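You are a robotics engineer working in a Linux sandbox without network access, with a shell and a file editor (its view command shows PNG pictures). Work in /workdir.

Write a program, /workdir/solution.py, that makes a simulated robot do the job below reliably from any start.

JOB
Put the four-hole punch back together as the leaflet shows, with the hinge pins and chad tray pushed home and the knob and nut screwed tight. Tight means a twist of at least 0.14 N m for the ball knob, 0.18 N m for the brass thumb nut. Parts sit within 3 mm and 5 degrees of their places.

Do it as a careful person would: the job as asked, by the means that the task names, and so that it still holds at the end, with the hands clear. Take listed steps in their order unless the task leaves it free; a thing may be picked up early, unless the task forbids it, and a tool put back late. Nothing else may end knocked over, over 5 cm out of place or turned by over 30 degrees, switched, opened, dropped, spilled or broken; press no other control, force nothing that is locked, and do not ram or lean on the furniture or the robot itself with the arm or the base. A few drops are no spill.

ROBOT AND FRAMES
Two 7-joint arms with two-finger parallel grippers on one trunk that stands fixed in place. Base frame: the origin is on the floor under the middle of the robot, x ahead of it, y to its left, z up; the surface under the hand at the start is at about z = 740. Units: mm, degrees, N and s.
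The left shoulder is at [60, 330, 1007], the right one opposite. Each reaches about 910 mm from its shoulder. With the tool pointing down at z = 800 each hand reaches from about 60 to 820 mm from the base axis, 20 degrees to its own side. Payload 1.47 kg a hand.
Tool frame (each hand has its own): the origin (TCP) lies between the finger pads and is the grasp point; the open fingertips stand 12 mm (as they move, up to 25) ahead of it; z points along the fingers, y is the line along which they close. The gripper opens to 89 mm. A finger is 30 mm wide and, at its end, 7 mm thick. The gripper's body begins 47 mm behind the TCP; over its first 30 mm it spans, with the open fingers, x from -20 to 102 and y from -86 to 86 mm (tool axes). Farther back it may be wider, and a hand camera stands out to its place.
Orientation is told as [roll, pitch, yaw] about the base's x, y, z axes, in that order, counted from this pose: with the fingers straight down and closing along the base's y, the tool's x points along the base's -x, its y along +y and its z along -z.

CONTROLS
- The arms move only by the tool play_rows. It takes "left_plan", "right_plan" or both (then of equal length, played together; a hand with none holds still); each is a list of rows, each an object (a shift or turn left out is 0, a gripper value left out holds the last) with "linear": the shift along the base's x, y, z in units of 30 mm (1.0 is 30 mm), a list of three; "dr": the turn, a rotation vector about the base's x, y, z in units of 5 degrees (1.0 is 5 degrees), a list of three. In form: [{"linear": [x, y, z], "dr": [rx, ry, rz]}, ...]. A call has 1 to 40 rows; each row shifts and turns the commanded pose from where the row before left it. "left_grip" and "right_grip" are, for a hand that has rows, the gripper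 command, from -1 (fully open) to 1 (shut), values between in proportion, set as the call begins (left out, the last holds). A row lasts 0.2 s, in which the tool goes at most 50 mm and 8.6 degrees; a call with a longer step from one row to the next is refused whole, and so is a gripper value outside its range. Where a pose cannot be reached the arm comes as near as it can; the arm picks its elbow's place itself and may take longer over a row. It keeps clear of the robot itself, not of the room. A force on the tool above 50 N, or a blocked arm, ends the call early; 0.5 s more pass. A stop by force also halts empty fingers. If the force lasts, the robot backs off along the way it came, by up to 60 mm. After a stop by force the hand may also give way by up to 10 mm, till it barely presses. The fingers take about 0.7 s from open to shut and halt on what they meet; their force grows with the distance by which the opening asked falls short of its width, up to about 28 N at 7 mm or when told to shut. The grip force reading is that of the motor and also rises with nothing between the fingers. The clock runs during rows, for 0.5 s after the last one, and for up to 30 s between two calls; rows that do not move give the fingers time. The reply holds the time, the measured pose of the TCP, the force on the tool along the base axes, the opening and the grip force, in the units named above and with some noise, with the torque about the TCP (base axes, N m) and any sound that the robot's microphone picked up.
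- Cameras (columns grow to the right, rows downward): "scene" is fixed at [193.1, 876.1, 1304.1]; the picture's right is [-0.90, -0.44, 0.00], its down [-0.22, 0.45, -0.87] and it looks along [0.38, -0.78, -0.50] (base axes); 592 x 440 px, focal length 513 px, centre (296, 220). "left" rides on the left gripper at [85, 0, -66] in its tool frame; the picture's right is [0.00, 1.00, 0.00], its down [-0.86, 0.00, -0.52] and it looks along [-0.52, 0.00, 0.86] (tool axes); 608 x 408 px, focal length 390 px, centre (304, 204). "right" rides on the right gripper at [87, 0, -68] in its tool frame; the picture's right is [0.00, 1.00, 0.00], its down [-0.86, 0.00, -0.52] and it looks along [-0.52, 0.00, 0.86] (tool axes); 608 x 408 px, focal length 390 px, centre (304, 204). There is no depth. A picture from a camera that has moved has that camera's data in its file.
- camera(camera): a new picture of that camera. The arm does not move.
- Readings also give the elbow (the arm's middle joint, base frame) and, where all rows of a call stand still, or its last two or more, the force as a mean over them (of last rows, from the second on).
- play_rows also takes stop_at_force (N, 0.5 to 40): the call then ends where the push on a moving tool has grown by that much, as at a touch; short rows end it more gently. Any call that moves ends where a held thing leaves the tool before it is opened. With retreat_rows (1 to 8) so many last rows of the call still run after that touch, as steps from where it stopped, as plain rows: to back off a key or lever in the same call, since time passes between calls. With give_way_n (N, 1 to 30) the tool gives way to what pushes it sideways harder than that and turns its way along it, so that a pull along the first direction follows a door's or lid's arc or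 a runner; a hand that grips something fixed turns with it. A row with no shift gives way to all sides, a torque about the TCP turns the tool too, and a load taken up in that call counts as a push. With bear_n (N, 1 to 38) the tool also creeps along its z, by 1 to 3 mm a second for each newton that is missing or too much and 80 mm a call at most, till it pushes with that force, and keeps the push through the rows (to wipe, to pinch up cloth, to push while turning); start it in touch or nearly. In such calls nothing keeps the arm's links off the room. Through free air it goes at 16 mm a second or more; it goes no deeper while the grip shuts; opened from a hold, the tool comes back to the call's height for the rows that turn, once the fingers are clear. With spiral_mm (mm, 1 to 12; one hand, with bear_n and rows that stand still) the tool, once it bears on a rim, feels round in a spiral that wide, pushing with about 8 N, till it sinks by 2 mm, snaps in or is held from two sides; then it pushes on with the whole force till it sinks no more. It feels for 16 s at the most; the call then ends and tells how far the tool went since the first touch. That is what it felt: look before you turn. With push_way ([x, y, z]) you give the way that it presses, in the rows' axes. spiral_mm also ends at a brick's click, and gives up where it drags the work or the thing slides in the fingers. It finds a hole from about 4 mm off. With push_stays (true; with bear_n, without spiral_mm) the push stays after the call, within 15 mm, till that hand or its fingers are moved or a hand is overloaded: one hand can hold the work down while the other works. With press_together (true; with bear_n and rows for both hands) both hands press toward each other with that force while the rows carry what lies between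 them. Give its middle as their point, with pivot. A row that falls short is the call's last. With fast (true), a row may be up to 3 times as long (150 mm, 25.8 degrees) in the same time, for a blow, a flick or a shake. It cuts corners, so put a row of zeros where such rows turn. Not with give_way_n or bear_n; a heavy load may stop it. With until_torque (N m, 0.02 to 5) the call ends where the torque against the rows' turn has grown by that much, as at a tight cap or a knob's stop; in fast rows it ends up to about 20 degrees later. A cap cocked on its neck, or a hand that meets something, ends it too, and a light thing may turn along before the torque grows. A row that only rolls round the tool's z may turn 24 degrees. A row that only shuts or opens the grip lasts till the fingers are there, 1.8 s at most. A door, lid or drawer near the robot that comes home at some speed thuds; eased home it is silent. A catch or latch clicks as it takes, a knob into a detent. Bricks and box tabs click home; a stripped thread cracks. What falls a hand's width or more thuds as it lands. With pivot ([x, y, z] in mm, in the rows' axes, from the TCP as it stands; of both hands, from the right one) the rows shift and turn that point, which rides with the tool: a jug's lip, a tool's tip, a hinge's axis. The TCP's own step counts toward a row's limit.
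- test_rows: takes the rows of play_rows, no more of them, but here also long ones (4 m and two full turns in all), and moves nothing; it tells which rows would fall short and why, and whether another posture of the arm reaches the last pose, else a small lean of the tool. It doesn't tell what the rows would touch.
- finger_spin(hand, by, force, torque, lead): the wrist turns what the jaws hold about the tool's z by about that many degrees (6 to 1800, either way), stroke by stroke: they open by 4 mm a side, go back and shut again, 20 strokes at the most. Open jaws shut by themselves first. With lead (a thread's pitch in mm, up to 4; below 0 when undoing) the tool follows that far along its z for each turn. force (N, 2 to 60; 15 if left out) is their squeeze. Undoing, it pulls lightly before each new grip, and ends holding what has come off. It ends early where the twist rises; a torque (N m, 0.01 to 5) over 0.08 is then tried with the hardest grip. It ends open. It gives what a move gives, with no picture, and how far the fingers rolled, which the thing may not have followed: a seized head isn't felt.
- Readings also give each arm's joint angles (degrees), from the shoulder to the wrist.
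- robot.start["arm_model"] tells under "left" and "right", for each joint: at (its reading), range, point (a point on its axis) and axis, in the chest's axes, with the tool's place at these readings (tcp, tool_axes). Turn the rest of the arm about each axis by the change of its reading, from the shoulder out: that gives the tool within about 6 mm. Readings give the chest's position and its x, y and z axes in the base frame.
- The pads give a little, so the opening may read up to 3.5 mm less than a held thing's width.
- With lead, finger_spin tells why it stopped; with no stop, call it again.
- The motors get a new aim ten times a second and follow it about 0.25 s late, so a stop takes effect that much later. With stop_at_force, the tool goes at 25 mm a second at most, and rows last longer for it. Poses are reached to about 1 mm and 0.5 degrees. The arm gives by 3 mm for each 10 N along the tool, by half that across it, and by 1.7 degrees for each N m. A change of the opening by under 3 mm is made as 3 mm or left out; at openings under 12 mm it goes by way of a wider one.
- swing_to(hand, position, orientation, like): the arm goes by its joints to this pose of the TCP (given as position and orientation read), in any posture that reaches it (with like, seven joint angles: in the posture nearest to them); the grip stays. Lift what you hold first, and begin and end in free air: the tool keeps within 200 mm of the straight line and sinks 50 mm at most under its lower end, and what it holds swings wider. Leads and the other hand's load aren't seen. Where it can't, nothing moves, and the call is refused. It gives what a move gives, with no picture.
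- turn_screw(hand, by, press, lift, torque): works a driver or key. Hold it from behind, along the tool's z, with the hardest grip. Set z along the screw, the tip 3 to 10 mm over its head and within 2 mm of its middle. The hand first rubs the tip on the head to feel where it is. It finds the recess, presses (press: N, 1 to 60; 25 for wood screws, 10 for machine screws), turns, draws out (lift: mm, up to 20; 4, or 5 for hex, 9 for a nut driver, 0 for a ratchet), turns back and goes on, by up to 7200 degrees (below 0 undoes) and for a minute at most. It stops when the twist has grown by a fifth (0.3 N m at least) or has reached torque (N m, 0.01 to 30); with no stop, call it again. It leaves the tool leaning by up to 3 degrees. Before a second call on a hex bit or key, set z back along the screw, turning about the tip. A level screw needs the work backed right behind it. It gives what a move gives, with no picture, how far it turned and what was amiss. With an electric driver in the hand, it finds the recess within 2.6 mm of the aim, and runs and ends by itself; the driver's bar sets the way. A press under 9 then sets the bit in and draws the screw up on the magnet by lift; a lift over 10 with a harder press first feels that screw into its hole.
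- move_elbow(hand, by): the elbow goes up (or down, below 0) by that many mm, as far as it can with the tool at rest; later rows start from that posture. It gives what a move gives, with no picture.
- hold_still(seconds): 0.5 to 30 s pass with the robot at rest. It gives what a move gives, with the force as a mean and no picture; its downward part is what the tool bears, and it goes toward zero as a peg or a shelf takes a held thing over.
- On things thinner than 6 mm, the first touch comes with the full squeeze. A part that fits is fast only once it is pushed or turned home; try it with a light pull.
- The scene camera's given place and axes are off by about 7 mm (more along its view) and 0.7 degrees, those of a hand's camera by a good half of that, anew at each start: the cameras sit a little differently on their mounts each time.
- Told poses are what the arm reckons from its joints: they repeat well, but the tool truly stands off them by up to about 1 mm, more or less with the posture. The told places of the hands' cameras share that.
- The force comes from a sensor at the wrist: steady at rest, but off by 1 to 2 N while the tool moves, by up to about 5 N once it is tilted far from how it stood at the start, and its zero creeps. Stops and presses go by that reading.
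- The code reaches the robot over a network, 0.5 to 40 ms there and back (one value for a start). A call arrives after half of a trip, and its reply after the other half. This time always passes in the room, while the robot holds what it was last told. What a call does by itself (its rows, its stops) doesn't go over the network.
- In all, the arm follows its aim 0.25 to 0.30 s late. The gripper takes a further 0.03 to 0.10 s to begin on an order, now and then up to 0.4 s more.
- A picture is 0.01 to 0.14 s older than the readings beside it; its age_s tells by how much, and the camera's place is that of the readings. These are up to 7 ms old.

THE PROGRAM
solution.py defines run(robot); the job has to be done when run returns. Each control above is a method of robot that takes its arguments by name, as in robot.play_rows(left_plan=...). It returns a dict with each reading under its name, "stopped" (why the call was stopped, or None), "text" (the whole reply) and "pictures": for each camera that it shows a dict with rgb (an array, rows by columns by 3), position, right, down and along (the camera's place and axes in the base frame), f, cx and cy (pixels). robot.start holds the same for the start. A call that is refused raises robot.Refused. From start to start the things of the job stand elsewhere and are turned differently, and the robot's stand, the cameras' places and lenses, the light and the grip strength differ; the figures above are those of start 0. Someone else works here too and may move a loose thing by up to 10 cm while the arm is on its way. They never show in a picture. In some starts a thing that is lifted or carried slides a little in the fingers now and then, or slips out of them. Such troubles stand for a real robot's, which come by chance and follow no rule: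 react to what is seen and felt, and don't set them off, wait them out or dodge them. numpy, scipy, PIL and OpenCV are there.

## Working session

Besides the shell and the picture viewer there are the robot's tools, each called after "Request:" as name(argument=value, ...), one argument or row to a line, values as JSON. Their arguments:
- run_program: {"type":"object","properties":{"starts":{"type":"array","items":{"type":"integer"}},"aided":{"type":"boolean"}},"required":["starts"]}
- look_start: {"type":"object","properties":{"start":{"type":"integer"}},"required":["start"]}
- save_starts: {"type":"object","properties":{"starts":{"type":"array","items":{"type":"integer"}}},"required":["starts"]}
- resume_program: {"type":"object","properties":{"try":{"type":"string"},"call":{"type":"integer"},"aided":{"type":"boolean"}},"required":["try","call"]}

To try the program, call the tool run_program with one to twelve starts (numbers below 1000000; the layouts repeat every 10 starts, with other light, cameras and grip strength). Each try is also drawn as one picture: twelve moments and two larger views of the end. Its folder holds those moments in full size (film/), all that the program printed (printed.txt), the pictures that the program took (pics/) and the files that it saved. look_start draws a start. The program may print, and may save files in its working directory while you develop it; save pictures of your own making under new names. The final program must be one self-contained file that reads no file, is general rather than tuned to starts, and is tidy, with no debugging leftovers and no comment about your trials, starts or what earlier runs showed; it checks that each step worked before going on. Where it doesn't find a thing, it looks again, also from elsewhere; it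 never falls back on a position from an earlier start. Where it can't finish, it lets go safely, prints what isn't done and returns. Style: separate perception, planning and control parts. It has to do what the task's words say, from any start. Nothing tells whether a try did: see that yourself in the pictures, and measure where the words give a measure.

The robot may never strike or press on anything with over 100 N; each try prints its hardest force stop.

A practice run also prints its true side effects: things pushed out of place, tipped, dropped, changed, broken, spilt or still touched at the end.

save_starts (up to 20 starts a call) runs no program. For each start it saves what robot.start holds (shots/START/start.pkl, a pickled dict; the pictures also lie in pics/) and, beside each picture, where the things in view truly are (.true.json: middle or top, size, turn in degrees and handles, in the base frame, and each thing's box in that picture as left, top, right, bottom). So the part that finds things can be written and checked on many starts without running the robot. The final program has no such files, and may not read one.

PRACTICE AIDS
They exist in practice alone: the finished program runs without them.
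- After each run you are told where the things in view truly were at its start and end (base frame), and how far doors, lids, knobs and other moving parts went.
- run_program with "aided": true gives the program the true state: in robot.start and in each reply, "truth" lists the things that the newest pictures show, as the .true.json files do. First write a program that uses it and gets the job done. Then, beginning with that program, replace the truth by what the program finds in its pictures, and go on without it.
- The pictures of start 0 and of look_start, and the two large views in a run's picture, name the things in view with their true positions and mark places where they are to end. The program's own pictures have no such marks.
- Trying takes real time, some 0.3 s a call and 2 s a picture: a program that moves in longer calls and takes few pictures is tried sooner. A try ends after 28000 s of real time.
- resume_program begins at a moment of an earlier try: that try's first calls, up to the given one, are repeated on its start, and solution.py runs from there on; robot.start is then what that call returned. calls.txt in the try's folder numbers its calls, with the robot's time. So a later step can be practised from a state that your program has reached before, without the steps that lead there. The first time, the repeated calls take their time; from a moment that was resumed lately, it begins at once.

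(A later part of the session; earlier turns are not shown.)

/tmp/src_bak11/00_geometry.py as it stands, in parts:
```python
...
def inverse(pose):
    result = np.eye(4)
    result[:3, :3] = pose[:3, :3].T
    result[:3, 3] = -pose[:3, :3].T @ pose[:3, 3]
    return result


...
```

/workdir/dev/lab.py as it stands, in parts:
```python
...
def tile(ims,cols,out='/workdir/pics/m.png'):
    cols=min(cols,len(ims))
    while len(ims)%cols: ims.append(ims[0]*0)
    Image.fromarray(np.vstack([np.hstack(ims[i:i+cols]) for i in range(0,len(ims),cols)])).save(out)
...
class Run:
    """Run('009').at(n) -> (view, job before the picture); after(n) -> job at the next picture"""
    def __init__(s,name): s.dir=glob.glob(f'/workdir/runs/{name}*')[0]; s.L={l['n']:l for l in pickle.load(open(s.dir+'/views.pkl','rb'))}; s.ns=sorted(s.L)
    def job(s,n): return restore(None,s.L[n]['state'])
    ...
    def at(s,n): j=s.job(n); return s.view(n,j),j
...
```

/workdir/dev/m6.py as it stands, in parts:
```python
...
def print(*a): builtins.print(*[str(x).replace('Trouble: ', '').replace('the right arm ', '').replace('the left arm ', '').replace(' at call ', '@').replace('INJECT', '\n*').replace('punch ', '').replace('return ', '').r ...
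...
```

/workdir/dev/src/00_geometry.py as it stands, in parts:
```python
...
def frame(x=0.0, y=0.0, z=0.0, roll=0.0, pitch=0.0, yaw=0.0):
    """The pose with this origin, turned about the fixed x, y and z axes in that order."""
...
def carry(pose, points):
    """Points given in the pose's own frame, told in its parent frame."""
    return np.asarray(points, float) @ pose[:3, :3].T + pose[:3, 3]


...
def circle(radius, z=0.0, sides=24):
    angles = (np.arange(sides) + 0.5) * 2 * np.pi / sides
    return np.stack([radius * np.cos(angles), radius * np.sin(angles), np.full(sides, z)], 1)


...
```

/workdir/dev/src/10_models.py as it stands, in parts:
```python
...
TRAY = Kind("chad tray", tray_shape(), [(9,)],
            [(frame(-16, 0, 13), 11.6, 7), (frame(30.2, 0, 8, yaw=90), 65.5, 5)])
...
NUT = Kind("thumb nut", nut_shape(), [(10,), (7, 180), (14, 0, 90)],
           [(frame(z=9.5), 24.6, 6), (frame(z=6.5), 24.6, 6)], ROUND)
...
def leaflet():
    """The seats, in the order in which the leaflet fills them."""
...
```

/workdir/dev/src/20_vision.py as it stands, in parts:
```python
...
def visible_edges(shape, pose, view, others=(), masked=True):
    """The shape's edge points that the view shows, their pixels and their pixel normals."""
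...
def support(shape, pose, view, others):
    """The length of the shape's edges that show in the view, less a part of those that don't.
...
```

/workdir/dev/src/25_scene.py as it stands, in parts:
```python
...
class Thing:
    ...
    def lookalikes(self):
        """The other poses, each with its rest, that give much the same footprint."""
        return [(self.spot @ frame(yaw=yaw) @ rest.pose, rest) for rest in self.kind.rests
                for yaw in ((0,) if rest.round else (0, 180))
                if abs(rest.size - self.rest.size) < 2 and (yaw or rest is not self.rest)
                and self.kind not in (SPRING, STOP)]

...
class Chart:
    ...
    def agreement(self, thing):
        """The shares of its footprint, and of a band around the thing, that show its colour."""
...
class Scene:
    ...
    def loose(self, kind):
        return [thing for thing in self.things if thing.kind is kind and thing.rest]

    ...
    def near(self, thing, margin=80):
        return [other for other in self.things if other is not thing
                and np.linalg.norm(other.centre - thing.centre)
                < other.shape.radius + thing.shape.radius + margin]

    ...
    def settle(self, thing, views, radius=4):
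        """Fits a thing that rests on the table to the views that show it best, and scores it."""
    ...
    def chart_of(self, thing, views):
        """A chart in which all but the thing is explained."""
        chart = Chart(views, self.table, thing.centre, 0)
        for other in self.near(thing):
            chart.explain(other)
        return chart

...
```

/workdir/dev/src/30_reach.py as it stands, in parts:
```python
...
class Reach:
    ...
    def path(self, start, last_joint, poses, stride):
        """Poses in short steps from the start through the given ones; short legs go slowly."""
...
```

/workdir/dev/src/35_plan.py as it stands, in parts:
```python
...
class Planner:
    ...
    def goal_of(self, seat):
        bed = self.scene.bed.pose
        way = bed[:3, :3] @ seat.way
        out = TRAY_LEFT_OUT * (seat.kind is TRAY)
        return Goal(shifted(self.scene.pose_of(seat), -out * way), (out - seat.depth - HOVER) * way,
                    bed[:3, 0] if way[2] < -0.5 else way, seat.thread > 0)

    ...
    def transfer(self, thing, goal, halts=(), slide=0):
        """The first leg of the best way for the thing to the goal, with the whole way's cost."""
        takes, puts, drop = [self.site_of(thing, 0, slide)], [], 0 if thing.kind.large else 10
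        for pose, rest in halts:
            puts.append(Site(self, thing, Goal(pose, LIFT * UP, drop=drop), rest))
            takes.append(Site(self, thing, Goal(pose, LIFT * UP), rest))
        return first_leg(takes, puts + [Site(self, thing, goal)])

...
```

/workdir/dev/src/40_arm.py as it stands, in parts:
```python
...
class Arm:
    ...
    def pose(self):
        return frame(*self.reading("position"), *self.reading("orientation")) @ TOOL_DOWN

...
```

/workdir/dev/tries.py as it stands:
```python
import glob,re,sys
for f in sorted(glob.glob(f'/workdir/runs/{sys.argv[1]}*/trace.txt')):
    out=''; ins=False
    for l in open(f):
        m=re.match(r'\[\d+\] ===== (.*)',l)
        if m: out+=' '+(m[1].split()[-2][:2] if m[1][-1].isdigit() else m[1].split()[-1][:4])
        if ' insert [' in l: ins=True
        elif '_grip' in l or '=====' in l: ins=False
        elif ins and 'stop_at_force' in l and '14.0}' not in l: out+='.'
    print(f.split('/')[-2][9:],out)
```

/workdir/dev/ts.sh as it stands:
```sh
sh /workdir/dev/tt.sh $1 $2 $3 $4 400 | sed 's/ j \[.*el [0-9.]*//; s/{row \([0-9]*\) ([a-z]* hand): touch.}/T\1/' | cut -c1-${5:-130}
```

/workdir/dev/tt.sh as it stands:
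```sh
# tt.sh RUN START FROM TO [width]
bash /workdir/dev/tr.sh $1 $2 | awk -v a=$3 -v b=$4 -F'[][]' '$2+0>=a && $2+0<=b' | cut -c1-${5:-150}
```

Request:
run_program(
  starts=[180,182,184,187,188],
)

```text
start 180: the program ran to its end; ended at 1243 s after 729 calls; force stops 0; side effects: none; picture: runs/046_start180/film.png
truly, at the start (base frame, mm): punch bed middle [619.0, 12.0, 787.0], turned -91.0 degrees; punch head middle [495.0, -112.0, 748.0], turned -136.0 degrees; return spring middle [655.0, 514.0, 746.0], turned 33.0 degrees; punch pin middle [853.0, 255.0, 759.0], turned -107.0 degrees; punch head middle [538.0, -408.0, 748.0], turned 96.0 degrees; return spring middle [612.0, 383.0, 746.0], turned 24.0 degrees; punch pin middle [760.0, 410.0, 759.0], turned 25.0 degrees; punch head middle [572.0, -241.0, 748.0], turned -97.0 degrees; return spring middle [427.0, 99.0, 746.0], turned -95.0 degrees; punch pin middle [611.0, 327.0, 759.0], turned 36.0 degrees; punch head middle [684.0, -309.0, 748.0], turned 123.0 degrees; return spring middle [714.0, 364.0, 746.0], turned 38.0 degrees; punch pin middle [705.0, 485.0, 759.0], turned 6.0 degrees; punch lever plate middle [456.0, 292.0, 746.0], turned -91.0 degrees; hinge pin middle [419.0, 51.0, 743.0], turned -37.0 degrees; hinge pin middle [359.0, -25.0, 743.0], turned -8.0 degrees
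truly, at the end (base frame, mm): punch bed middle [619.0, 12.0, 787.0], turned -91.0 degrees; punch head middle [632.0, 132.0, 774.0], turned -89.0 degrees; punch pin middle [615.0, 131.0, 789.0], turned -32.0 degrees; punch head middle [629.0, -28.0, 774.0], turned -89.0 degrees; punch pin middle [611.0, -107.0, 789.0], turned -6.0 degrees; punch head middle [631.0, 52.0, 774.0], turned -91.0 degrees; return spring middle [615.0, 131.0, 792.0], turned -172.0 degrees; punch pin middle [614.0, 52.0, 789.0], turned 5.0 degrees; punch head middle [628.0, -107.0, 774.0], turned -92.0 degrees; return spring middle [611.0, -107.0, 792.0], turned 21.0 degrees; punch lever plate middle [597.0, 13.0, 824.0], turned -91.0 degrees; hinge pin middle [658.0, 161.0, 828.0], turned 7.0 degrees; paper stop middle [591.0, 173.0, 768.0], turned -91.0 degrees; chad tray middle [583.0, 14.0, 751.0], turned -91.0 degrees; ball knob middle [546.0, 14.0, 837.0], turned -128.0 degrees; brass thumb nut middle [591.0, 173.0, 782.0], turned -108.0 degrees
Trouble: the chad tray does not lie as it did.
 at call 646
Trouble: the chad tray does not lie as it did.
 at call 663
left []

start 182: the program ran to its end; ended at 1322 s after 744 calls; force stops 0; side effects: none; picture: runs/046_start182/film.png
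truly, at the start (base frame, mm): punch bed middle [529.0, 160.0, 787.0], turned -83.0 degrees; punch head middle [586.0, -203.0, 747.0], turned 126.0 degrees; return spring middle [622.0, 671.0, 745.0], turned 100.0 degrees; punch pin middle [428.0, 573.0, 758.0], turned 115.0 degrees; punch head middle [654.0, -164.0, 747.0], turned -7.0 degrees; return spring middle [598.0, 624.0, 745.0], turned -116.0 degrees; punch pin middle [444.0, 659.0, 758.0], turned -29.0 degrees; punch head middle [575.0, -84.0, 747.0], turned -163.0 degrees; return spring middle [439.0, 536.0, 745.0], turned 177.0 degrees; punch pin middle [655.0, 426.0, 758.0], turned -9.0 degrees; punch head middle [512.0, -245.0, 747.0], turned 124.0 degrees; return spring middle [459.0, 479.0, 745.0], turned 64.0 degrees; punch pin middle [308.0, 624.0, 758.0], turned -174.0 degrees; punch lever plate middle [316.0, 404.0, 746.0], turned -74.0 degrees; hinge pin middle [334.0, 130.0, 742.0], turned 8.0 degrees; hinge pin middle [426.0, 109.0, 742.0], turned -28.0 degrees
truly, at the end (base frame, mm): punch bed middle [529.0, 160.0, 787.0], turned -83.0 degrees; punch head middle [544.0, 121.0, 773.0], turned -83.0 degrees; punch pin middle [518.0, 198.0, 789.0], turned 76.0 degrees; punch head middle [554.0, 42.0, 773.0], turned -83.0 degrees; punch head middle [525.0, 280.0, 773.0], turned -83.0 degrees; return spring middle [518.0, 198.0, 792.0], turned 111.0 degrees; punch head middle [535.0, 201.0, 773.0], turned -83.0 degrees; return spring middle [509.0, 278.0, 792.0], turned 45.0 degrees; punch pin middle [509.0, 278.0, 789.0], turned 133.0 degrees; punch lever plate middle [507.0, 158.0, 824.0], turned -83.0 degrees; hinge pin middle [547.0, 312.0, 827.0], turned 16.0 degrees; paper stop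 middle [480.0, 315.0, 767.0], turned -83.0 degrees; chad tray middle [493.0, 156.0, 750.0], turned -83.0 degrees; ball knob middle [457.0, 152.0, 836.0], turned 64.0 degrees; brass thumb nut middle [479.0, 316.0, 782.0], turned -156.0 degrees; pin block middle [516.0, 483.0, 747.0], turned -84.0 degrees
left []

start 184: the program ran to its end; ended at 1430 s after 850 calls; force stops 0; side effects: none; picture: runs/046_start184/film.png
truly, at the start (base frame, mm): punch bed middle [615.0, 48.0, 785.0], turned -91.0 degrees; punch head middle [738.0, -260.0, 746.0], turned 42.0 degrees; return spring middle [686.0, 339.0, 744.0], turned -3.0 degrees; punch pin middle [723.0, 350.0, 757.0], turned 26.0 degrees; punch head middle [566.0, -358.0, 746.0], turned -127.0 degrees; return spring middle [645.0, 456.0, 744.0], turned -88.0 degrees; punch pin middle [818.0, 264.0, 757.0], turned 136.0 degrees; punch head middle [688.0, -342.0, 746.0], turned -152.0 degrees; return spring middle [528.0, 68.0, 744.0], turned -27.0 degrees; punch pin middle [615.0, 485.0, 757.0], turned -171.0 degrees; punch head middle [514.0, -142.0, 746.0], turned -31.0 degrees; return spring middle [694.0, 423.0, 744.0], turned 43.0 degrees; punch pin middle [532.0, -35.0, 757.0], turned 92.0 degrees; punch lever plate middle [440.0, 311.0, 744.0], turned -89.0 degrees; hinge pin middle [449.0, -23.0, 740.0], turned -22.0 degrees; hinge pin middle [386.0, 78.0, 740.0], turned -30.0 degrees
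truly, at the end (base frame, mm): punch bed middle [615.0, 48.0, 785.0], turned -91.0 degrees; punch head middle [625.0, 8.0, 772.0], turned -90.0 degrees; punch head middle [626.0, 88.0, 772.0], turned -90.0 degrees; return spring middle [611.0, 168.0, 790.0], turned -123.0 degrees; punch head middle [624.0, -72.0, 772.0], turned -90.0 degrees; punch head middle [627.0, 168.0, 772.0], turned -90.0 degrees; punch lever plate middle [593.0, 49.0, 822.0], turned -91.0 degrees; hinge pin middle [653.0, 197.0, 826.0], turned -179.0 degrees; paper stop middle [587.0, 209.0, 766.0], turned -91.0 degrees; chad tray middle [579.0, 48.0, 749.0], turned -91.0 degrees; ball knob middle [542.0, 50.0, 835.0], turned -169.0 degrees; brass thumb nut middle [586.0, 209.0, 780.0], turned 79.0 degrees; grey printer plug middle [474.0, 638.0, 738.0], turned 180.0 degrees; grey printer plug middle [518.0, 638.0, 738.0], turned 180.0 degrees; desk speaker middle [649.0, 640.0, 796.0], turned -90.0 degrees; grey printer lead middle [497.0, 740.0, 735.0]
Trouble: the punch head does not lie as it did.
 at call 127
Trouble: the right arm stopped in row 34 (right hand): the held thing left the tool; the commanded pose is now the measured one.
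 at call 152
Trouble: the left arm stopped in row 18 (left hand): the held thing left the tool; the commanded pose is now the measured one.
 at call 295
Trouble: the return spring 4 has slid too far in the fingers.
 at call 345
Trouble: the left arm stopped in row 15 (left hand): the held thing left the tool; the commanded pose is now the measured one.
 at call 780
left []

start 187: the program ran to its end; ended at 1361 s after 767 calls; force stops 0; side effects: none; picture: runs/046_start187/film.png
truly, at the start (base frame, mm): punch bed middle [551.0, -154.0, 787.0], turned -91.0 degrees; punch head middle [260.0, -312.0, 748.0], turned -176.0 degrees; return spring middle [619.0, 276.0, 746.0], turned -102.0 degrees; punch pin middle [520.0, 202.0, 759.0], turned 61.0 degrees; punch head middle [535.0, -599.0, 748.0], turned -29.0 degrees; return spring middle [720.0, 73.0, 746.0], turned -48.0 degrees; punch pin middle [431.0, -115.0, 759.0], turned -128.0 degrees; punch head middle [572.0, -412.0, 748.0], turned -92.0 degrees; return spring middle [639.0, 77.0, 746.0], turned 162.0 degrees; punch pin middle [463.0, -48.0, 759.0], turned -109.0 degrees; punch head middle [455.0, -482.0, 748.0], turned 69.0 degrees; return spring middle [700.0, 214.0, 746.0], turned 79.0 degrees; punch pin middle [537.0, 342.0, 759.0], turned 58.0 degrees; punch lever plate middle [350.0, 102.0, 746.0], turned -91.0 degrees; hinge pin middle [355.0, -196.0, 743.0], turned -15.0 degrees; hinge pin middle [277.0, -145.0, 743.0], turned 6.0 degrees
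truly, at the end (base frame, mm): punch bed middle [551.0, -154.0, 787.0], turned -91.0 degrees; punch head middle [564.0, -35.0, 774.0], turned -91.0 degrees; return spring middle [547.0, -34.0, 792.0], turned -133.0 degrees; punch pin middle [547.0, -34.0, 789.0], turned 45.0 degrees; punch head middle [559.0, -275.0, 774.0], turned -91.0 degrees; return spring middle [542.0, -274.0, 792.0], turned 11.0 degrees; punch pin middle [542.0, -274.0, 789.0], turned -159.0 degrees; punch lever plate middle [528.0, -154.0, 824.0], turned -91.0 degrees; hinge pin middle [584.0, -304.0, 828.0], turned -177.0 degrees; hinge pin middle [590.0, -6.0, 828.0], turned -172.0 degrees; paper stop middle [523.0, 7.0, 768.0], turned 89.0 degrees; chad tray middle [515.0, -153.0, 751.0], turned -91.0 degrees; ball knob middle [478.0, -153.0, 837.0], turned -116.0 degrees; brass thumb nut middle [523.0, 7.0, 782.0], turned 123.0 degrees; desk speaker middle [610.0, 458.0, 798.0], turned -93.0 degrees
Trouble: the fingers missed the paper stop.
 at call 565
left []

start 188: the program ran to its end; ended at 1548 s after 858 calls; force stops 0; side effects: none; picture: runs/046_start188/film.png
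truly, at the start (base frame, mm): punch bed middle [603.0, 36.0, 793.0], turned -87.0 degrees; punch head middle [606.0, -294.0, 754.0], turned 57.0 degrees; return spring middle [382.0, 449.0, 752.0], turned -177.0 degrees; punch pin middle [608.0, 521.0, 765.0], turned -24.0 degrees; punch head middle [729.0, -274.0, 754.0], turned 116.0 degrees; return spring middle [563.0, 289.0, 752.0], turned 114.0 degrees; punch pin middle [685.0, 272.0, 746.0], turned -170.0 degrees; punch head middle [486.0, -261.0, 754.0], turned 63.0 degrees; return spring middle [693.0, 358.0, 752.0], turned 102.0 degrees; punch pin middle [609.0, 446.0, 765.0], turned -51.0 degrees; punch head middle [515.0, -373.0, 754.0], turned -71.0 degrees; return spring middle [548.0, 356.0, 752.0], turned -126.0 degrees; punch pin middle [535.0, 520.0, 765.0], turned -20.0 degrees; punch lever plate middle [397.0, 261.0, 752.0], turned -109.0 degrees; hinge pin middle [401.0, 23.0, 748.0], turned 32.0 degrees; hinge pin middle [469.0, -164.0, 748.0], turned 40.0 degrees
truly, at the end (base frame, mm): punch bed middle [603.0, 36.0, 793.0], turned -87.0 degrees; punch head middle [611.0, 77.0, 780.0], turned -87.0 degrees; return spring middle [591.0, 155.0, 798.0], turned 143.0 degrees; punch head middle [619.0, -83.0, 780.0], turned -87.0 degrees; punch pin middle [591.0, 155.0, 795.0], turned 133.0 degrees; punch head middle [608.0, 156.0, 780.0], turned -86.0 degrees; punch head middle [615.0, -4.0, 780.0], turned -86.0 degrees; return spring middle [594.0, 76.0, 798.0], turned -154.0 degrees; punch pin middle [594.0, 76.0, 795.0], turned -70.0 degrees; punch lever plate middle [581.0, 36.0, 830.0], turned -87.0 degrees; hinge pin middle [632.0, 187.0, 834.0], turned 3.0 degrees; paper stop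 middle [564.0, 195.0, 774.0], turned -87.0 degrees; chad tray middle [566.0, 35.0, 757.0], turned -87.0 degrees; ball knob middle [531.0, 33.0, 843.0], turned 18.0 degrees; brass thumb nut middle [565.0, 195.0, 788.0], turned 150.0 degrees; desk speaker middle [617.0, 639.0, 804.0], turned -88.0 degrees
Trouble: the right arm stopped in row 3 (right hand): the held thing left the tool; the commanded pose is now the measured one.
 at call 155
Trouble: the fingers missed the return spring.
 at call 230
Trouble: the left hand met something.
 at call 627
Trouble: the thumb nut does not lie as it did.
 at call 666
Trouble: the left arm stopped in row 9 (left hand): the held thing left the tool; the commanded pose is now the measured one.
 at call 787
left []
```

```bash
cd /workdir/dev; python tries.py 046; sh ts.sh 046 180 638 682 130 | grep -v "^\[[0-9]*\] [0-9.]* [lr] [0-9]* "; echo; grep "confirms chad\|pick chad\|TROUBLE" ../runs/045_start170/trace.txt | cut -c1-130; echo; sh ts.sh 046 188 618 690 130 | grep -v "^\[6[3-9][0-9]*\] [0-9.]* [lr] [0-9]* "; for s in 178 172; do echo; grep "confirms thumb\|pick thumb\|TROUBLE" ../runs/045_start$s/trace.txt | cut -c1-130; cat ../runs/045_start$s/printed.txt; done
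```

```text
180  he. he. he. he. sp. sp. sp. sp. pi. pi. pi. pi... plat. pin. pin. knob. knob stop. nut. nut tray re tray re tray... tray pin pin end
182  he. he... he. he. sp. sp. sp. sp. pi. pi. pi. pi. plat. pin. pin. knob... knob stop. nut. nut tray... tray pin pin end
184  he. he.... he re he re he. he. sp. sp... sp re sp. sp re sp. pi. pi. pi. pi. plat. pin. pin. knob. knob stop. nut. nut tray re tray... tray pin pin end
187  he. he... he. he.... sp. sp. sp. sp. pi. pi. pi. pi. plat. pin. pin. knob. knob stop re stop. nut. nut tray... tray pin pin end
188  he. he.. he. he re he. sp. sp re sp. sp. sp. pi. pi. pi. pi.. plat. pin. pin. knob. knob stop.... nut re nut re nut. nut tray re tray... tray pin pin end
[642] shortfall thumb nut [2. 0.48]
[642] ===== chad tray
[642] pick chad tray [ 395.22 -237.45 744.57] left 1.9 [ 0. 0. -6.28] [ 0. 0. -1.06] [-22. 0. 30.87]
[646] confirms chad tray [ 60.59 0.94 0. 0. 0. 179.94] 0.46 False
[646] TROUBLE
[646] ===== recover 646
[649] 1101.2 move_e r 0 {'hand': 'right','by': 93.5} [330.4,-480.5,1048.2] [-0.1,-0.2,-59.9] F [-2.0,1.6,-0.3] w 23.7 0.0 
[659] update 1s bed(618,12)0/0.72 stan(797,12)0/0.67 rack(666,338)0/0.74 tray(415,-239)0/0.52
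[659] ===== chad tray
[659] pick chad tray [ 415.58 -239.24 744.57] right 3.1 [ 0. 0. 173.62] [ 0. 0. -1.06] [-22. 0. 30.87]
[663] confirms chad tray [ 60.83 0.13 0. 0. 0. 179.98] 0.7 False
[663] TROUBLE
[663] ===== recover 663
[673] update 1s bed(618,12)0/0.69 stan(797,12)0/0.67 rack(666,338)0/0.74 tray(395,-236)0/0.67
[673] ===== chad tray
[673] pick chad tray [ 395.56 -236.98 744.57] right 2.4 [ 0. 10. -6.29] [ 0. 10. -1.06] [-24.01 0. 27.9 ]
[677] confirms chad tray [-0.58 0.15 0. 0. 0. -0.04] 0.81 True

[644] pick chad tray [ 395.77 -236.06  746.93] left 1.9 [ 0.    0.   -6.17] [ 0.    0.   -0.93] [-22.     0.    30.87]
[648] confirms chad tray [ 60.53  -0.72   0.     0.     0.   179.92] 0.48 False
[648] TROUBLE
[661] pick chad tray [ 415.27 -238.13  746.93] right 3.0 [  0.     0.   173.79] [ 0.    0.   -0.93] [-22.     0.    30.87]
[665] confirms chad tray [  60.56   -0.03    0.      0.      0.   -179.94] 0.65 False
[665] TROUBLE
[675] pick chad tray [ 395.51 -236.19  746.93] right 2.4 [-0.   10.   -6.17] [ 0.   10.   -0.93] [-24.01   0.    27.9 ]
[679] confirms chad tray [ 0.13 -0.19  0.    0.    0.   -0.03] 0.74 True

[618] 1066.6 l 1 {g: 0.28} [559.0,195.3,798.4] [0.0,-0.6,2.6] F [-1.0,-0.4,0.3] w 32.0 0.0 
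[619] 1068.1 l 5 [558.3,195.3,838.1] [0.0,-0.6,2.6] F [-1.3,-0.2,0.3] w 32.0 0.1 
[620] shortfall paper stop [1. 0.68]
[620] ===== thumb nut
[620] stopover 27s 0
[620] pick thumb nut [509.42 9.73 747.87] left 12.2 [ 0. 10. -165.] [ -0. 10. -30.] [ 9.35 0. 30.91]
[621] 1096.3 l 1 {g: 0.09} [558.3,195.4,837.9] [0.0,-0.6,2.6] F [-0.9,-0.4,0.2] w 40.0 0.0 
[623] 1105.0 l 39 [448.4,-4.6,823.1] [0.1,10.1,-164.8] F [-0.5,-0.3,0.0] w 40.0 0.0 
[624] confirms thumb nut [-0.35 0.4 0. 0. 0. 0. ] 0.42 True
[626] 1109.5 l 17 [494.7,7.0,798.8] [0.0,10.1,-164.8] F [-0.2,-0.2,0.2] w 40.0 0.1 
[627] 1111.7 l 6 {5} [495.2,6.5,771.4] [0.2,10.2,-164.8] F [-1.3,0.6,1.5] w 40.0 0.1 T6
[627] TROUBLE
[627] ===== recover 627
[628] 1113.0 l 4 [494.2,6.6,799.3] [0.1,10.1,-164.8] F [-0.5,0.1,-0.1] w 40.0 0.1 
[638] update 2s bed(602,35)0/0.64 stan(788,22)0/0.75 tray(389,-263)0/0.73 rack(621,332)0/0.80 nut(509,9)0/0.76
[638] ===== thumb nut
[638] stopover 30s 0
[638] pick thumb nut [509.33 9.84 747.87] right 12.6 [ 0. 10. 180.] [ 0. 10. 15.] [11.85 0. 30.91]
[644] confirms thumb nut [-0.6 0.55 0. 0. 0. 0. ] 0.44 True
[653] held [-4.07 -0.09 6.87] [ -0. -14.92 0. ] 0.32
[662] pick thumb nut [460. -60. 747.87] left 3.9 [ 0. 0. -30.] [ 0. 0. -12.47] [ 0. 0. 28.35]
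[666] confirms thumb nut [-0.36 5.07 0. 0. 0. -0. ] 0.02 False
[666] TROUBLE
[666] ===== recover 666
[678] update 1s bed(602,35)0/0.66 stan(788,22)0/0.75 tray(389,-263)0/0.73 rack(621,332)0/0.80 nut(482,-55)0/0.77
[678] ===== thumb nut
[684] pick thumb nut [482.17 -55.22 747.87] left 3.9 [ 0. 0. -30.] [ 0. 0. -12.47] [ 0. 0. 28.35]
[688] confirms thumb nut [ 0.64 -0.29 0. 0. 0. 0. ] 0.67 True

[395] TROUBLE
[647] pick thumb nut [509.46   8.76 747.15] left 12.1 [   0.   10. -165.] [ -0.  10. -30.] [ 9.35  0.   30.91]
[651] confirms thumb nut [-0.98 -0.84  0.    0.    0.    0.  ] 0.3 False
[651] TROUBLE
[661] pick thumb nut [509.54   9.36 747.15] left 12.3 [   0.   10. -165.] [ -0.  10. -30.] [ 9.35  0.   30.91]
[665] confirms thumb nut [-0.78 -1.47  0.    0.    0.    0.  ] 0.3 False
[665] TROUBLE
Trouble: the punch pin 4 does not go in.
 at call 395
Trouble: the thumb nut does not lie as it did.
 at call 651
Trouble: the thumb nut does not lie as it did.
 at call 665

[481] TROUBLE
[637] pick thumb nut [ 291.15 -113.82  754.26] left 4.5 [  0.   0. -45.] [ 0.    0.   -8.05] [ 0.    0.   28.35]
[642] confirms thumb nut [0.52 0.14 0.   0.   0.   0.  ] 0.63 True
[649] TROUBLE
[663] pick thumb nut [357.88 206.68 754.26] left 5.2 [0. 0. 0.] [ 0.    0.   -8.05] [ 0.    0.   28.35]
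[668] confirms thumb nut [ -0.28   0.33  14.9  180.     0.     0.  ] 0.66 False
[668] TROUBLE
[678] pick thumb nut [357.53 206.91 754.26] left 33.1 [ 0. 60. 90.] [  0. -30.  90.] [-5.37  0.   15.6 ]
[682] confirms thumb nut [-0.09 -0.34  0.    0.    0.    0.  ] 0.62 True
[694] pick thumb nut [360.  40. 759.] left 17.0 [ 0. 60. 90.] [  0. -30.  15.] [-1.25  0.   29.78]
[699] confirms thumb nut [ 0.    4.26 -0.96  0.37  0.   -0.  ] 0.62 True
[718] pick thumb nut [540.   -80.   754.26] left 4.5 [  0.   0. -30.] [ 0.    0.   -8.05] [ 0.    0.   28.35]
[722] confirms thumb nut [ 0.52 -1.54  0.    0.    0.    0.  ] 0.65 True
Trouble: the ball knob does not lie as it did.
 at call 481
Trouble: the left arm stopped in row 25 (left hand): the held thing left the tool; the commanded pose is now the measured one.
 at call 649
Trouble: the thumb nut does not lie as it did.
 at call 668
```

```bash
cd /workdir/dev; sed -n '/    def confirms/,/    def fit_load/p' src/25_scene.py; sed -n '/    def settle/,/    def confirms/p' src/25_scene.py | tail -n +12; sed -n '/    def pick/,/    def study_load/p' src/50_job.py; cat > /tmp/t10.py <<'E'
from lab import *
ims=[]
def pic(v,items):
    im=(255*(v.rgb/255.)**.6).astype(np.uint8)
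    for k,(sh,p,o) in enumerate(items):
        for q in visible_edges(sh,p,v,o)[1]: cv2.circle(im,(int(q[0]*8),int(q[1]*8)),4,[(0,255,0),(255,0,0)][k],-1,cv2.LINE_AA,3)
    return im[::-1,::-1]
for r,n,k in (('046_start180',646,TRAY),('046_start180',663,TRAY),('046_start188',624,NUT),('046_start188',653,None)):
    R=Run(r); v,j=R.at(n); s=j.scene
    ims.append(pic(v,[(k.shape,t.pose,s.near(t)) for t in s.loose(k)] if k else []))
tile(ims,2)
E
PYTHONPATH=$PYTHONPATH:. python /tmp/t10.py
```

```text
    def confirms(self, thing, view):
        """Fits a loose thing to a close view; tells if it is there, and lies as was thought."""
        def reading(bonus):
            return (support(thing.shape, thing.pose, view, self.near(thing)) + bonus,
                    thing.score, thing.pose, thing.rest)

        self.settle(thing, [view], radius=8)
        if thing.evidence < (0.06 if self.chart_of(thing, [view]).misses(thing) else -0.04):
            self.dismiss(thing)
            return False
        best = thought = reading(6)
        for thing.pose, thing.rest in thing.lookalikes():
            self.settle(thing, [view])
            best = max(best, reading(0), key=first)
        _, thing.score, thing.pose, thing.rest = best
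        return best is thought

    def fit_load(self, load, held, pinch, view):
        elif views:
            poses = [thing.spot @ frame(yaw=turn) @ thing.rest.pose
                     for turn in ((0,) if thing.rest.round else range(-12, 13, 4))]
            pose = search(thing.shape, poses, views, grid(radius, 0.8), others)[1]
            thing.pose = fit(thing.shape, pose, views, spread, others, reaches=(3, 2, 1.5))
        thing.score = edge_score(thing.shape, thing.pose, views, others)

    def fit_board(self, stand, views):
        """Finds where the leaflet's board stands on its stand, and settles the two together."""
        poses = [stand.pose @ frame(yaw=yaw) for yaw in np.arange(-4, 4.1, 0.5)]
        pose = search(BOARD, poses, views, grid(30, 1), ())[1]
        pose = fit(BOARD, pose, views, (3, 3, 0, 0, 0, 2))
        for _ in range(2):
            stand.shape = stand_shape(inverse(stand.pose) @ pose)
            self.settle(stand, views)

    def standoff(self, thing):
        """The gap to the nearest other thing; below zero if they overlap. The tray is hollow."""
        return min([5] + [max(thing.gap_to(other, 5), 0 if other.kind is TRAY else -5)
                          for other in self.near(thing)])

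    def has_room(self, thing):
        """Whether a small part can be where it seems to be."""
        refuted = sum(np.linalg.norm(thing.centre - point) < 15 for point in self.mirages)
        return refuted < 2 and self.standoff(thing) > -3

    def dismiss(self, thing):
        """Forgets a part that could not be taken, and takes note of the place."""
        self.things.remove(thing)
        self.mirages.append(thing.centre)

    def merit(self, chart, thing, most_spill):
        """Settles the thing, and tells how well the views bear it out; 0 if they don't."""
        self.settle(thing, chart.views)
        if thing.kind is STAND:
            self.fit_board(thing, chart.views)
        fill, spill = chart.agreement(thing)
        plausible = thing.evidence > 0 and fill > 0.45 and (thing.kind.large or (
            (thing.usual or thing.score > 0.31) and spill < most_spill + thing.score ** 3
            and max(map(thing.shown, chart.views)) > 0.9 and self.has_room(thing)))
        return plausible * (thing.score + 0.5 * fill - spill + 0.02 * thing.usual)

    def admit(self, chart, rivals, lenient=False):
        """Takes in the best of several readings of one patch, if the views bear it out."""
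        merits = [self.merit(chart, thing, 0.3 if lenient else 0.06) for thing in rivals]
        if max(merits, default=0) > 0:
            self.things.append(rivals[np.argmax(merits)])
            chart.explain(self.things[-1])
        else:
            self.hunches += [thing for thing in rivals if thing.evidence > -0.06 * thing.usual]

    def chart_of(self, thing, views):
        """A chart in which all but the thing is explained."""
        chart = Chart(views, self.table, thing.centre, 0)
        for other in self.near(thing):
            chart.explain(other)
        return chart

    def confirms(self, thing, view):
    def pick(self, thing, plan):
        """Looks at the part from close by, and grips it; gives the arm."""
        arm, offset = plan.arm, inverse(thing.pose) @ plan.pick
        self.focus = thing.centre
        arm.open_to(plan.opening)
        above = shifted(plan.pick, plan.slide + (120 if thing.kind.large else LIFT) * UP)
        self.go(arm, self.planner.overlook(arm, above, thing.centre))
        if not self.scene.confirms(thing, arm.look()):
            if thing in self.scene.things:
                arm.setbacks.append(plan.pick)
            raise Trouble(f"the {thing.kind.name} does not lie as it did")
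        tool = thing.pose @ offset
        self.approach(arm, shifted(tool, plan.slide if plan.slide.any() else 30 * UP), rest=0)
        arm.reach_for(tool)
        error = inverse(arm.pose) @ tool
        arm.open_to(0)
        if not -4 < arm.opening - plan.grasp.width < 2:
            arm.open_to(plan.opening)
            self.scene.dismiss(thing)
            raise Trouble(f"the fingers missed the {thing.kind.name}")
        self.scene.things.remove(thing)
        arm.load, arm.way_out = thing, None
        arm.resting = inverse(thing.spot) @ tool @ plan.grasp.held
        error = frame(error[0, 3], 0, error[2, 3], pitch=np.degrees(error[0, 2]))
        arm.grasp, arm.held = plan.grasp, error @ plan.grasp.held
        if plan.slide.any():
            arm.move(shifted(arm.aim, plan.slide), stride=6)
        return arm

    def approach(self, arm, pose, rest=2):
        """Goes to where close work begins, and notes that as the way out of it."""
        self.go(arm, pose, rest)
        arm.way_out = pose

    def withdraw(self, arm):
        pose, arm.way_out = arm.way_out, None
        if pose is not None:
            arm.move(pose, stride=15, rest=2)

    def study_load(self, arm):
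```

View /workdir/pics/m.png

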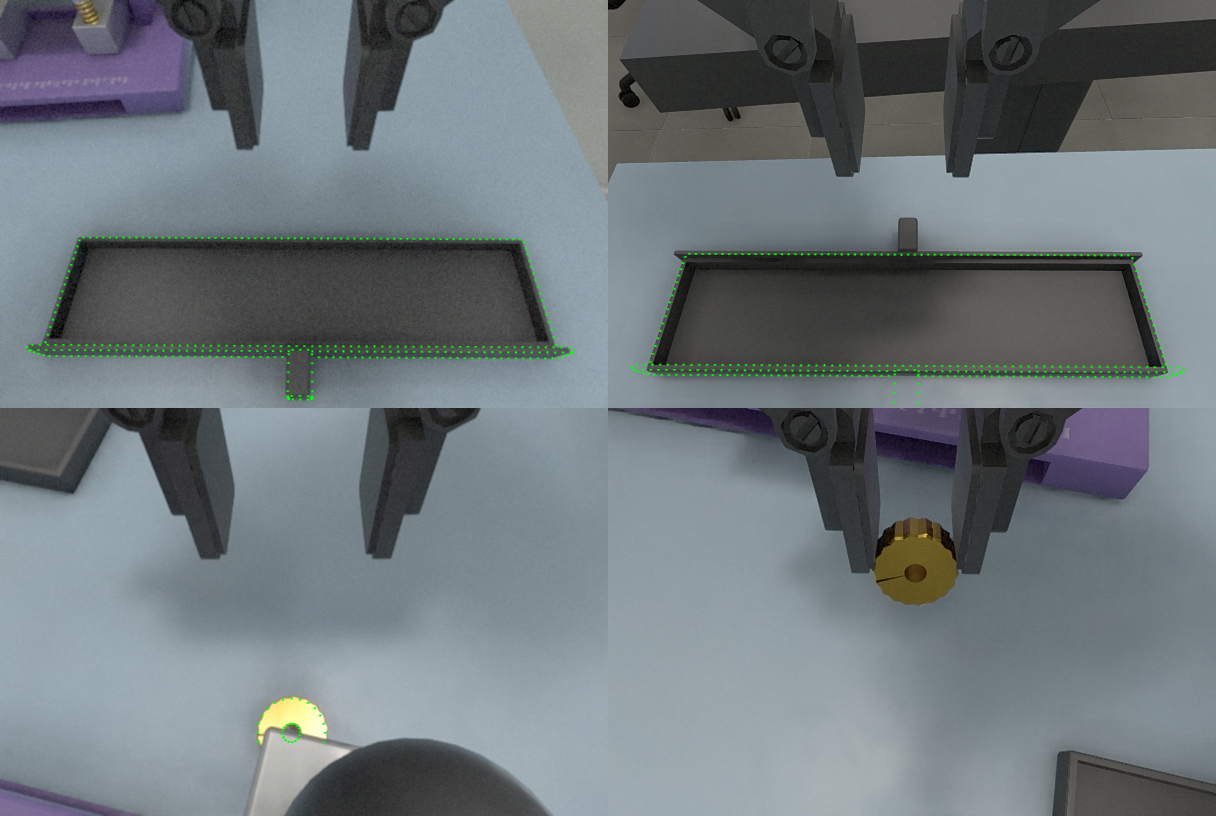

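```bash
cd /workdir/dev; sed -n '/    def goal_of/,/    def prod/p' src/35_plan.py | head -150; sed -n '/    def line_up/,/    def pick/p' src/50_job.py; sed -n '/    def assemble/,/    def install/p' src/50_job.py
```

```text
    def goal_of(self, seat):
        bed = self.scene.bed.pose
        way = bed[:3, :3] @ seat.way
        out = TRAY_LEFT_OUT * (seat.kind is TRAY)
        return Goal(shifted(self.scene.pose_of(seat), -out * way), (out - seat.depth - HOVER) * way,
                    bed[:3, 0] if way[2] < -0.5 else way, seat.thread > 0)

    def doorstep(self, seat):
        """The goal on the table from which the tray is led into its slot."""
        return Goal(self.scene.pose_of(seat) @ frame(-seat.depth - DOORSTEP, 0, -SLOT_FLOOR),
                    LIFT * UP)

    def free_spots(self, thing, count=6):
        """Points on the table with room round them, well apart; those for both hands first."""
        others = [other for other in self.scene.things if other is not thing]
        spots, chosen = [], []
        for point in grid(330, 20) + [400, 0, self.scene.table]:
            if self.scene.in_the_open(point[None], 70):
                column, room = [point + 8 * UP, point + 70 * UP], thing.shape.radius + 35
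                for other in others:
                    room = other.shape.gap(carry(inverse(other.pose), column), room)
                spots.append((np.hypot(point[0] - 420, point[1]) / 5 - room, point))
        for _, point in sorted(spots, key=first):
            if all(np.linalg.norm(point - other) > 70 for other in chosen):
                chosen.append(point)
        return chosen[:count]

    def halts(self, thing):
        """Poses on the table, each with its rest, where the thing could be taken anew."""
        steady = thing.kind.rests[1:] if thing.kind is PIN else thing.kind.rests
        for point, rest in itertools.product(self.free_spots(thing), steady):
            for yaw in range(0, 1 if rest.round else 360, 45):
                there = Thing(thing.kind, frame(*point, yaw=yaw) @ rest.pose)
                if all(there.gap_to(other, 10) >= 10
                       for other in self.scene.things if other is not thing):
                    yield there.pose, rest

    def site_of(self, thing, shift=0, slide=0):
        """The site at which a loose thing is taken, where it lies or after a shift."""
        cants = (0,) if thing.kind.large else (0, 7, -7)
        goal = Goal(shifted(thing.pose, shift), LIFT * UP, cants=cants, slide=slide)
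        return Site(self, thing, goal, thing.rest)

    def transfer(self, thing, goal, halts=(), slide=0):
        """The first leg of the best way for the thing to the goal, with the whole way's cost."""
        takes, puts, drop = [self.site_of(thing, 0, slide)], [], 0 if thing.kind.large else 10
        for pose, rest in halts:
            puts.append(Site(self, thing, Goal(pose, LIFT * UP, drop=drop), rest))
            takes.append(Site(self, thing, Goal(pose, LIFT * UP), rest))
        return first_leg(takes, puts + [Site(self, thing, goal)])

    def put_aside(self, arm):
        """A pose on the table for the load, in which it rests the way that it did before."""
        options = []
        for point, yaw in itertools.product(self.free_spots(arm.load), range(0, 360, 30)):
            pose = frame(*point, yaw=yaw) @ arm.resting
            tool = pose @ inverse(arm.grasp.held)
            cost = arm.reach.strain(shifted(tool, LIFT * UP)) + arm.reluctance(tool)
            cost -= self.clearance(arm, tool, arm.opening + RELEASE_PLAY, 12)
            options.append((cost + arm.reach.posture(tool).twist / 200, pose))
        return min(options, key=first)[1]

    def wrench(self, axis, opening, thing):
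        """The arm, and its pose at the start of the longest stroke round an upright axis."""
        tools = [tool_pose(axis, -yaw) for yaw in range(0, 360, 5)]
        options = []
        for arm in self.arms:
            free = [15 < arm.reach.posture(tool).twist < 320 and arm.reach.strain(tool) < np.inf
                    and self.clearance(arm, tool, opening, 3, thing) >= 3 for tool in tools]
            for i, tool in enumerate(tools):
                stroke = 5 * (len(list(itertools.takewhile(bool, (free * 2)[i:i + 36]))) - 1)
                cost = 1 + 0.4 * arm.parked + arm.reluctance(tool @ frame(yaw=stroke / 2))
                merit = stroke / cost - abs(arm.reach.posture(tool).twist - 170) / 100
                options.append((merit, Wrench(arm, tool, stroke)))
        best = max(options, key=first)[1]
        return best if best.stroke >= 15 else None

    def prod(self, point, way, tilts, skip):
    def line_up(self, kind, goal):
        """A part and its transfer to the goal. If need be, it is first laid down anew."""
        for _ in range(6):
            thing, plan = self.choose(self.find(kind), goal)
            if plan is None:
                self.make_room(thing)
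            elif plan.rest:
                self.lay_anew(thing, plan)
            else:
                return thing, plan
        raise Trouble(f"the {kind.name} does not come to lie well")

    def choose(self, things, goal):
        """The first of the things that is easy to bring to the goal, or else the easiest."""
        options = []
        for thing in things:
            plan = self.planner.transfer(thing, goal)
            if plan and plan.cost < EASY:
                return thing, plan
            options.append((plan.cost if plan else np.inf, thing))
        for slide, (_, thing) in itertools.product((0, SLIDE), sorted(options, key=first)):
            plan = self.planner.transfer(thing, goal, self.planner.halts(thing), slide)
            if plan:
                return thing, plan
        return things[0], None

    def lay_anew(self, thing, plan):
        self.set_down(self.pick(thing, plan), plan.put @ plan.grasp.held, plan.rest)

    def make_room(self, thing):
        """Gets a part out of a tight place, or else takes its neighbour away."""
        self.focus = thing.centre
        for plan_for, carry_out in ((self.planner.drag, self.drag),
                                    (self.planner.eviction, self.lay_anew)):
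            plan = plan_for(thing)
            if plan:
                carry_out(*plan)
                return self.survey(thing.centre)
        self.scene.dismiss(thing)
        raise Trouble(f"no hand can bring the {thing.kind.name} there")

    def drag(self, arm, tool, shift):
        """Slides a part along under the tips of shut fingers."""
        arm.open_to(0)
        self.approach(arm, shifted(tool, 30 * UP))
        arm.feel(shifted(tool, -8 * UP), 3, 1.4)
        arm.setbacks.append(tool)
        goal = shifted(arm.aim, shift - 2.5 * UP)
        arm.play(arm.rows([shifted(arm.aim, -2.5 * UP), goal], 3), stop_at_force=FIRM)
        arm.aim, arm.way_out = arm.pose, shifted(arm.pose, 30 * UP)
        self.withdraw(arm)

    def pick(self, thing, plan):
    def assemble(self):
        for _ in range(2 * len(leaflet())):
            if self.left_to_do():
                self.persist(self.fill_next)
        for seat in leaflet():
            if seat.kind is HINGE_PIN and KNOB.name in self.done:
                self.done.remove(seat.name)  # turning the knob works these pins out a little
                self.persist(partial(self.push_home, seat))
                self.done.append(seat.name)

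    def fill_next(self):
        seat = self.left_to_do()[0]
        if not self.scene.fitted(seat.name):
            if seat.kind is HINGE_PIN:
                self.square_lever(np.sign(seat.place[1, 3]))
            (self.start_tray if seat.kind is TRAY else self.install)(seat)
        if seat.thread:
            self.tighten(seat)
        if seat.kind is TRAY:
            self.push_home(seat)
        self.done.append(seat.name)

    def install(self, seat):
```

```bash
cd /workdir/dev; sed -n '/    def agreement/,/^    def [a-z_]*(self, [a-z]*, /p' src/25_scene.py | head -36; cat > /tmp/t11.py <<'E'
from lab import *
import re
out=[]
for f in sorted(glob.glob('/workdir/runs/*/trace.txt')):
    r=f.split('/')[-2]
    if int(r[:3])<34 or not os.path.exists(f.replace('trace.txt','views.pkl')): continue
    ns=[int(m[1]) for m in re.finditer(r'\[(\d+)\] confirms chad',open(f).read())]
    if not ns: continue
    R=Run(r)
    for n in ns:
        v,j=R.at(n); s=j.scene; t=s.loose(TRAY)[0]; s.settle(t,[v],8); res=[]
        for k in range(2):
            if k: (t.pose,t.rest),=t.lookalikes(); s.settle(t,[v])
            fl,sp=s.chart_of(t,[v]).agreement(t); res.append((support(t.shape,t.pose,v,s.near(t)),fl*100,sp*100))
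        d=np.subtract(*res); out.append(f'{r[9:]}:{d[0]:.0f}/{d[1]:.1f}/{d[2]:.1f}')
print(' '.join(out))
E
PYTHONPATH=$PYTHONPATH:. python /tmp/t11.py
```

```text
    def agreement(self, thing):
        """The shares of its footprint, and of a band around the thing, that show its colour."""
        top = shifted(thing.spot, thing.rest.level * UP)
        shown, area = np.zeros(2), np.ones(2)
        for view, mask in zip(self.views, self.unexplained):
            if thing.shown(view):
                gap = cv2.distanceTransform(1 - view.cover(thing.shape.solids, thing.pose),
                                            cv2.DIST_L2, 3) / view.scale(thing.centre)
                for k, where in enumerate((view.cover(thing.rest.patches, top) > 0,
                                           (gap > 3) & (gap < 7))):
                    shown[k] += view.colours[thing.shape.colour][where] @ mask[where] / FULL
                    area[k] += mask[where].sum()
        return shown / area

    def suggests(self, thing):
        fill, spill = self.agreement(thing)
        return fill > 0.45 and fill - spill > 0.4

    def misses(self, thing):
        """Whether the views show the thing's spot, but not the thing."""
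        top = carry(thing.spot, [thing.rest.level * UP])
        if not thing.kind.large and not any(sample(mask, view.project(top))[0] > 0.9 for
                                            view, mask in zip(self.views, self.unexplained)):
            return False
        fill, spill = self.agreement(thing)
        return fill - spill < (0.72 if thing.kind.large else 0.3)


@lru_cache(maxsize=None)
def stencil(rest, yaw, cell):
    """A kernel that gives the mean inside a footprint less the mean around it."""
    half = int(max(np.linalg.norm(p.corners, axis=1).max() for p in rest.patches) / cell) + 5
    inside = np.zeros((8 * half + 4, 8 * half + 4), np.uint8)
    for patch in rest.patches:
        corners = (carry(frame(yaw=yaw), patch.corners)[:, :2] / cell + half) * 4 + 1.5
        cv2.fillConvexPoly(inside, cv2.convexHull(corners.round().astype(np.int32)), 1)
112:41/1.2/-0.3 112:323/53.2/-69.1 112:190/6.3/-8.3 112:263/88.6/-80.6 114:63/1.0/-3.2 114:174/87.8/-81.1 114:74/3.7/-3.0 114:24/0.8/-3.1 114:306/84.6/-78.7 117:113/2.7/-1.2 117:205/88.2/-79.1 121:77/3.7/-2.6 121:200/89.6/-78.4 122:29/1.4/-0.7 122:231/87.0/-79.1 123:182/73.4/-78.8 123:342/50.1/-70.6 125:34/1.1/-2.7 125:141/0.8/-3.5 126:35/0.6/-1.3 126:144/1.4/-3.4 126:81/2.6/-2.5 126:148/0.8/-3.0 127:27/1.4/-2.3 127:230/87.0/-80.4 128:19/1.7/-1.6 128:309/83.6/-79.3 141:121/0.9/-4.1 141:207/91.4/-79.6 143:93/2.9/-2.4 143:230/86.3/-79.8 147:86/1.6/-2.5 147:181/89.7/-80.3 150:54/0.8/-3.0 150:272/85.9/-78.0 152:56/2.9/-0.7 152:364/75.3/-77.7 154:117/1.2/-3.9 154:248/86.8/-79.6 156:181/73.3/-79.0 156:207/92.5/-77.9 158:285/83.8/-76.4 158:295/52.2/-69.5 159:15/0.9/-2.8 159:205/90.0/-76.7 163:24/1.2/-2.7 163:222/89.4/-78.6 163:34/0.7/-1.1 163:240/90.3/-78.4 167:122/3.6/-2.5 167:247/87.4/-80.7 180:-8/0.8/-2.5 180:-158/-1.3/2.1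 180:48/1.5/-2.6 180:492/76.8/-76.6 182:34/2.1/-0.6 182:294/49.5/-69.6 184:113/1.1/-4.9 184:278/84.7/-81.4 184:94/1.3/-2.7 187:17/1.3/-2.5 187:267/86.9/-78.5 188:86/3.5/-1.2 188:254/84.9/-82.3 188:249/85.8/-79.4
```

```bash
cd /workdir/dev; sed -n '/    def eviction/,/^    def [a-df-z]/p' src/35_plan.py; grep -n "^EASY\|^LEVER = \|^TRAY = " -A3 src/*.py | cut -c1-140; cat > /tmp/t12.py <<'E'
from lab import *
R=Run('046_start188'); j=R.job(624); s=j.scene; P=j.planner; t=s.loose(NUT)[0]
print(carry(inverse(s.bed.pose),[t.centre]))
seat=next(x for x in leaflet() if x.kind is NUT); goal=P.goal_of(seat)
for x in (-75,-90,-105,-120,-135):
    row=[]
    for y in (0,-20,-40,-60,-80):
        t.pose=s.bed.pose@frame(x,y)@t.rest.pose; p=P.transfer(t,goal); row.append(round(p.cost,1) if p else None)
    print(x,*row)
for r in sorted(glob.glob('/workdir/runs/040*')+glob.glob('/workdir/runs/039*')+glob.glob('/workdir/runs/035_start125')):
    R=Run(os.path.basename(r)); s=R.job(R.ns[30]).scene
    print(r[-3:],[(t.kind.name,carry(inverse(s.bed.pose),[t.centre])[0,:2].round()) for t in s.things if t.rest and not t.kind.large and np.linalg.norm(carry(inverse(s.bed.pose),[t.centre])[0,:2]-[-66,0])<85])
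E
PYTHONPATH=$PYTHONPATH:. python /tmp/t12.py
```

```text
    def eviction(self, thing):
        """A small loose part close by the thing, and its transfer to a free spot; or None."""
        for other in sorted(self.scene.near(thing), key=lambda other: thing.gap_to(other, 20)):
            if other.rest and other.kind in SMALL_KINDS and thing.gap_to(other, 20) < 20:
                take = self.site_of(other)
                for pose, rest in self.halts(other):
                    leg = take.leg_to(Site(self, other, Goal(pose, LIFT * UP), rest))
                    if leg:
                        return other, leg
        return None

    def overlook(self, arm, tool, point):
src/10_models.py:155:TRAY = Kind("chad tray", tray_shape(), [(9,)],
src/10_models.py-156-            [(frame(-16, 0, 13), 11.6, 7), (frame(30.2, 0, 8, yaw=90), 65.5, 5)])
src/10_models.py:157:LEVER = Kind("lever plate", lever_shape(), [(3,)], [(frame(-32.1, 0, 14, yaw=90), 12, 7)])
src/10_models.py-158-HEAD = Kind("punch head", head_shape(),
src/10_models.py-159-            [(26,), (26, 180), (23.6, 90), (23.6, -90), (50.5, 0, 90), (50.5, 0, -90)],
src/10_models.py-160-            [(frame(10, 0, 16), 23.6, 9), (frame(16.4, 0, 13, yaw=90), 50.5, 8),
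--
src/35_plan.py:18:EASY, HOPELESS = 12.0, 100.0  # costs of transfers
src/35_plan.py-19-SLIDE = 55.0
src/35_plan.py-20-RELEASE_PLAY = 7.0
src/35_plan.py-21-HOVER = 8.0
[[-89.03 -22.12   7.45]]
-75 None None None None 6.8
-90 None None None 12.8 4.2
-105 None None None 5.8 3.9
-120 11.5 11.2 6.5 4.2 3.7
-135 8.0 6.9 3.7 3.7 3.6
125 [('ball knob', array([-128.,   24.]))]
141 [('punch pin', array([-92.,  74.]))]
143 [('ball knob', array([-95.,   6.]))]
147 [('paper stop', array([-116.,  -51.])), ('punch pin', array([-115.,   37.]))]
150 [('ball knob', array([-122.,  -46.]))]
152 [('hinge pin', array([-72.,  28.])), ('paper stop', array([-104.,   53.]))]
154 [('return spring', array([-82.,  18.]))]
156 [('paper stop', array([-132.,   47.])), ('return spring', array([-119.,  -45.]))]
158 [('thumb nut', array([-89., -22.])), ('paper stop', array([-114.,   33.]))]
159 [('return spring', array([-76.,  72.]))]
```

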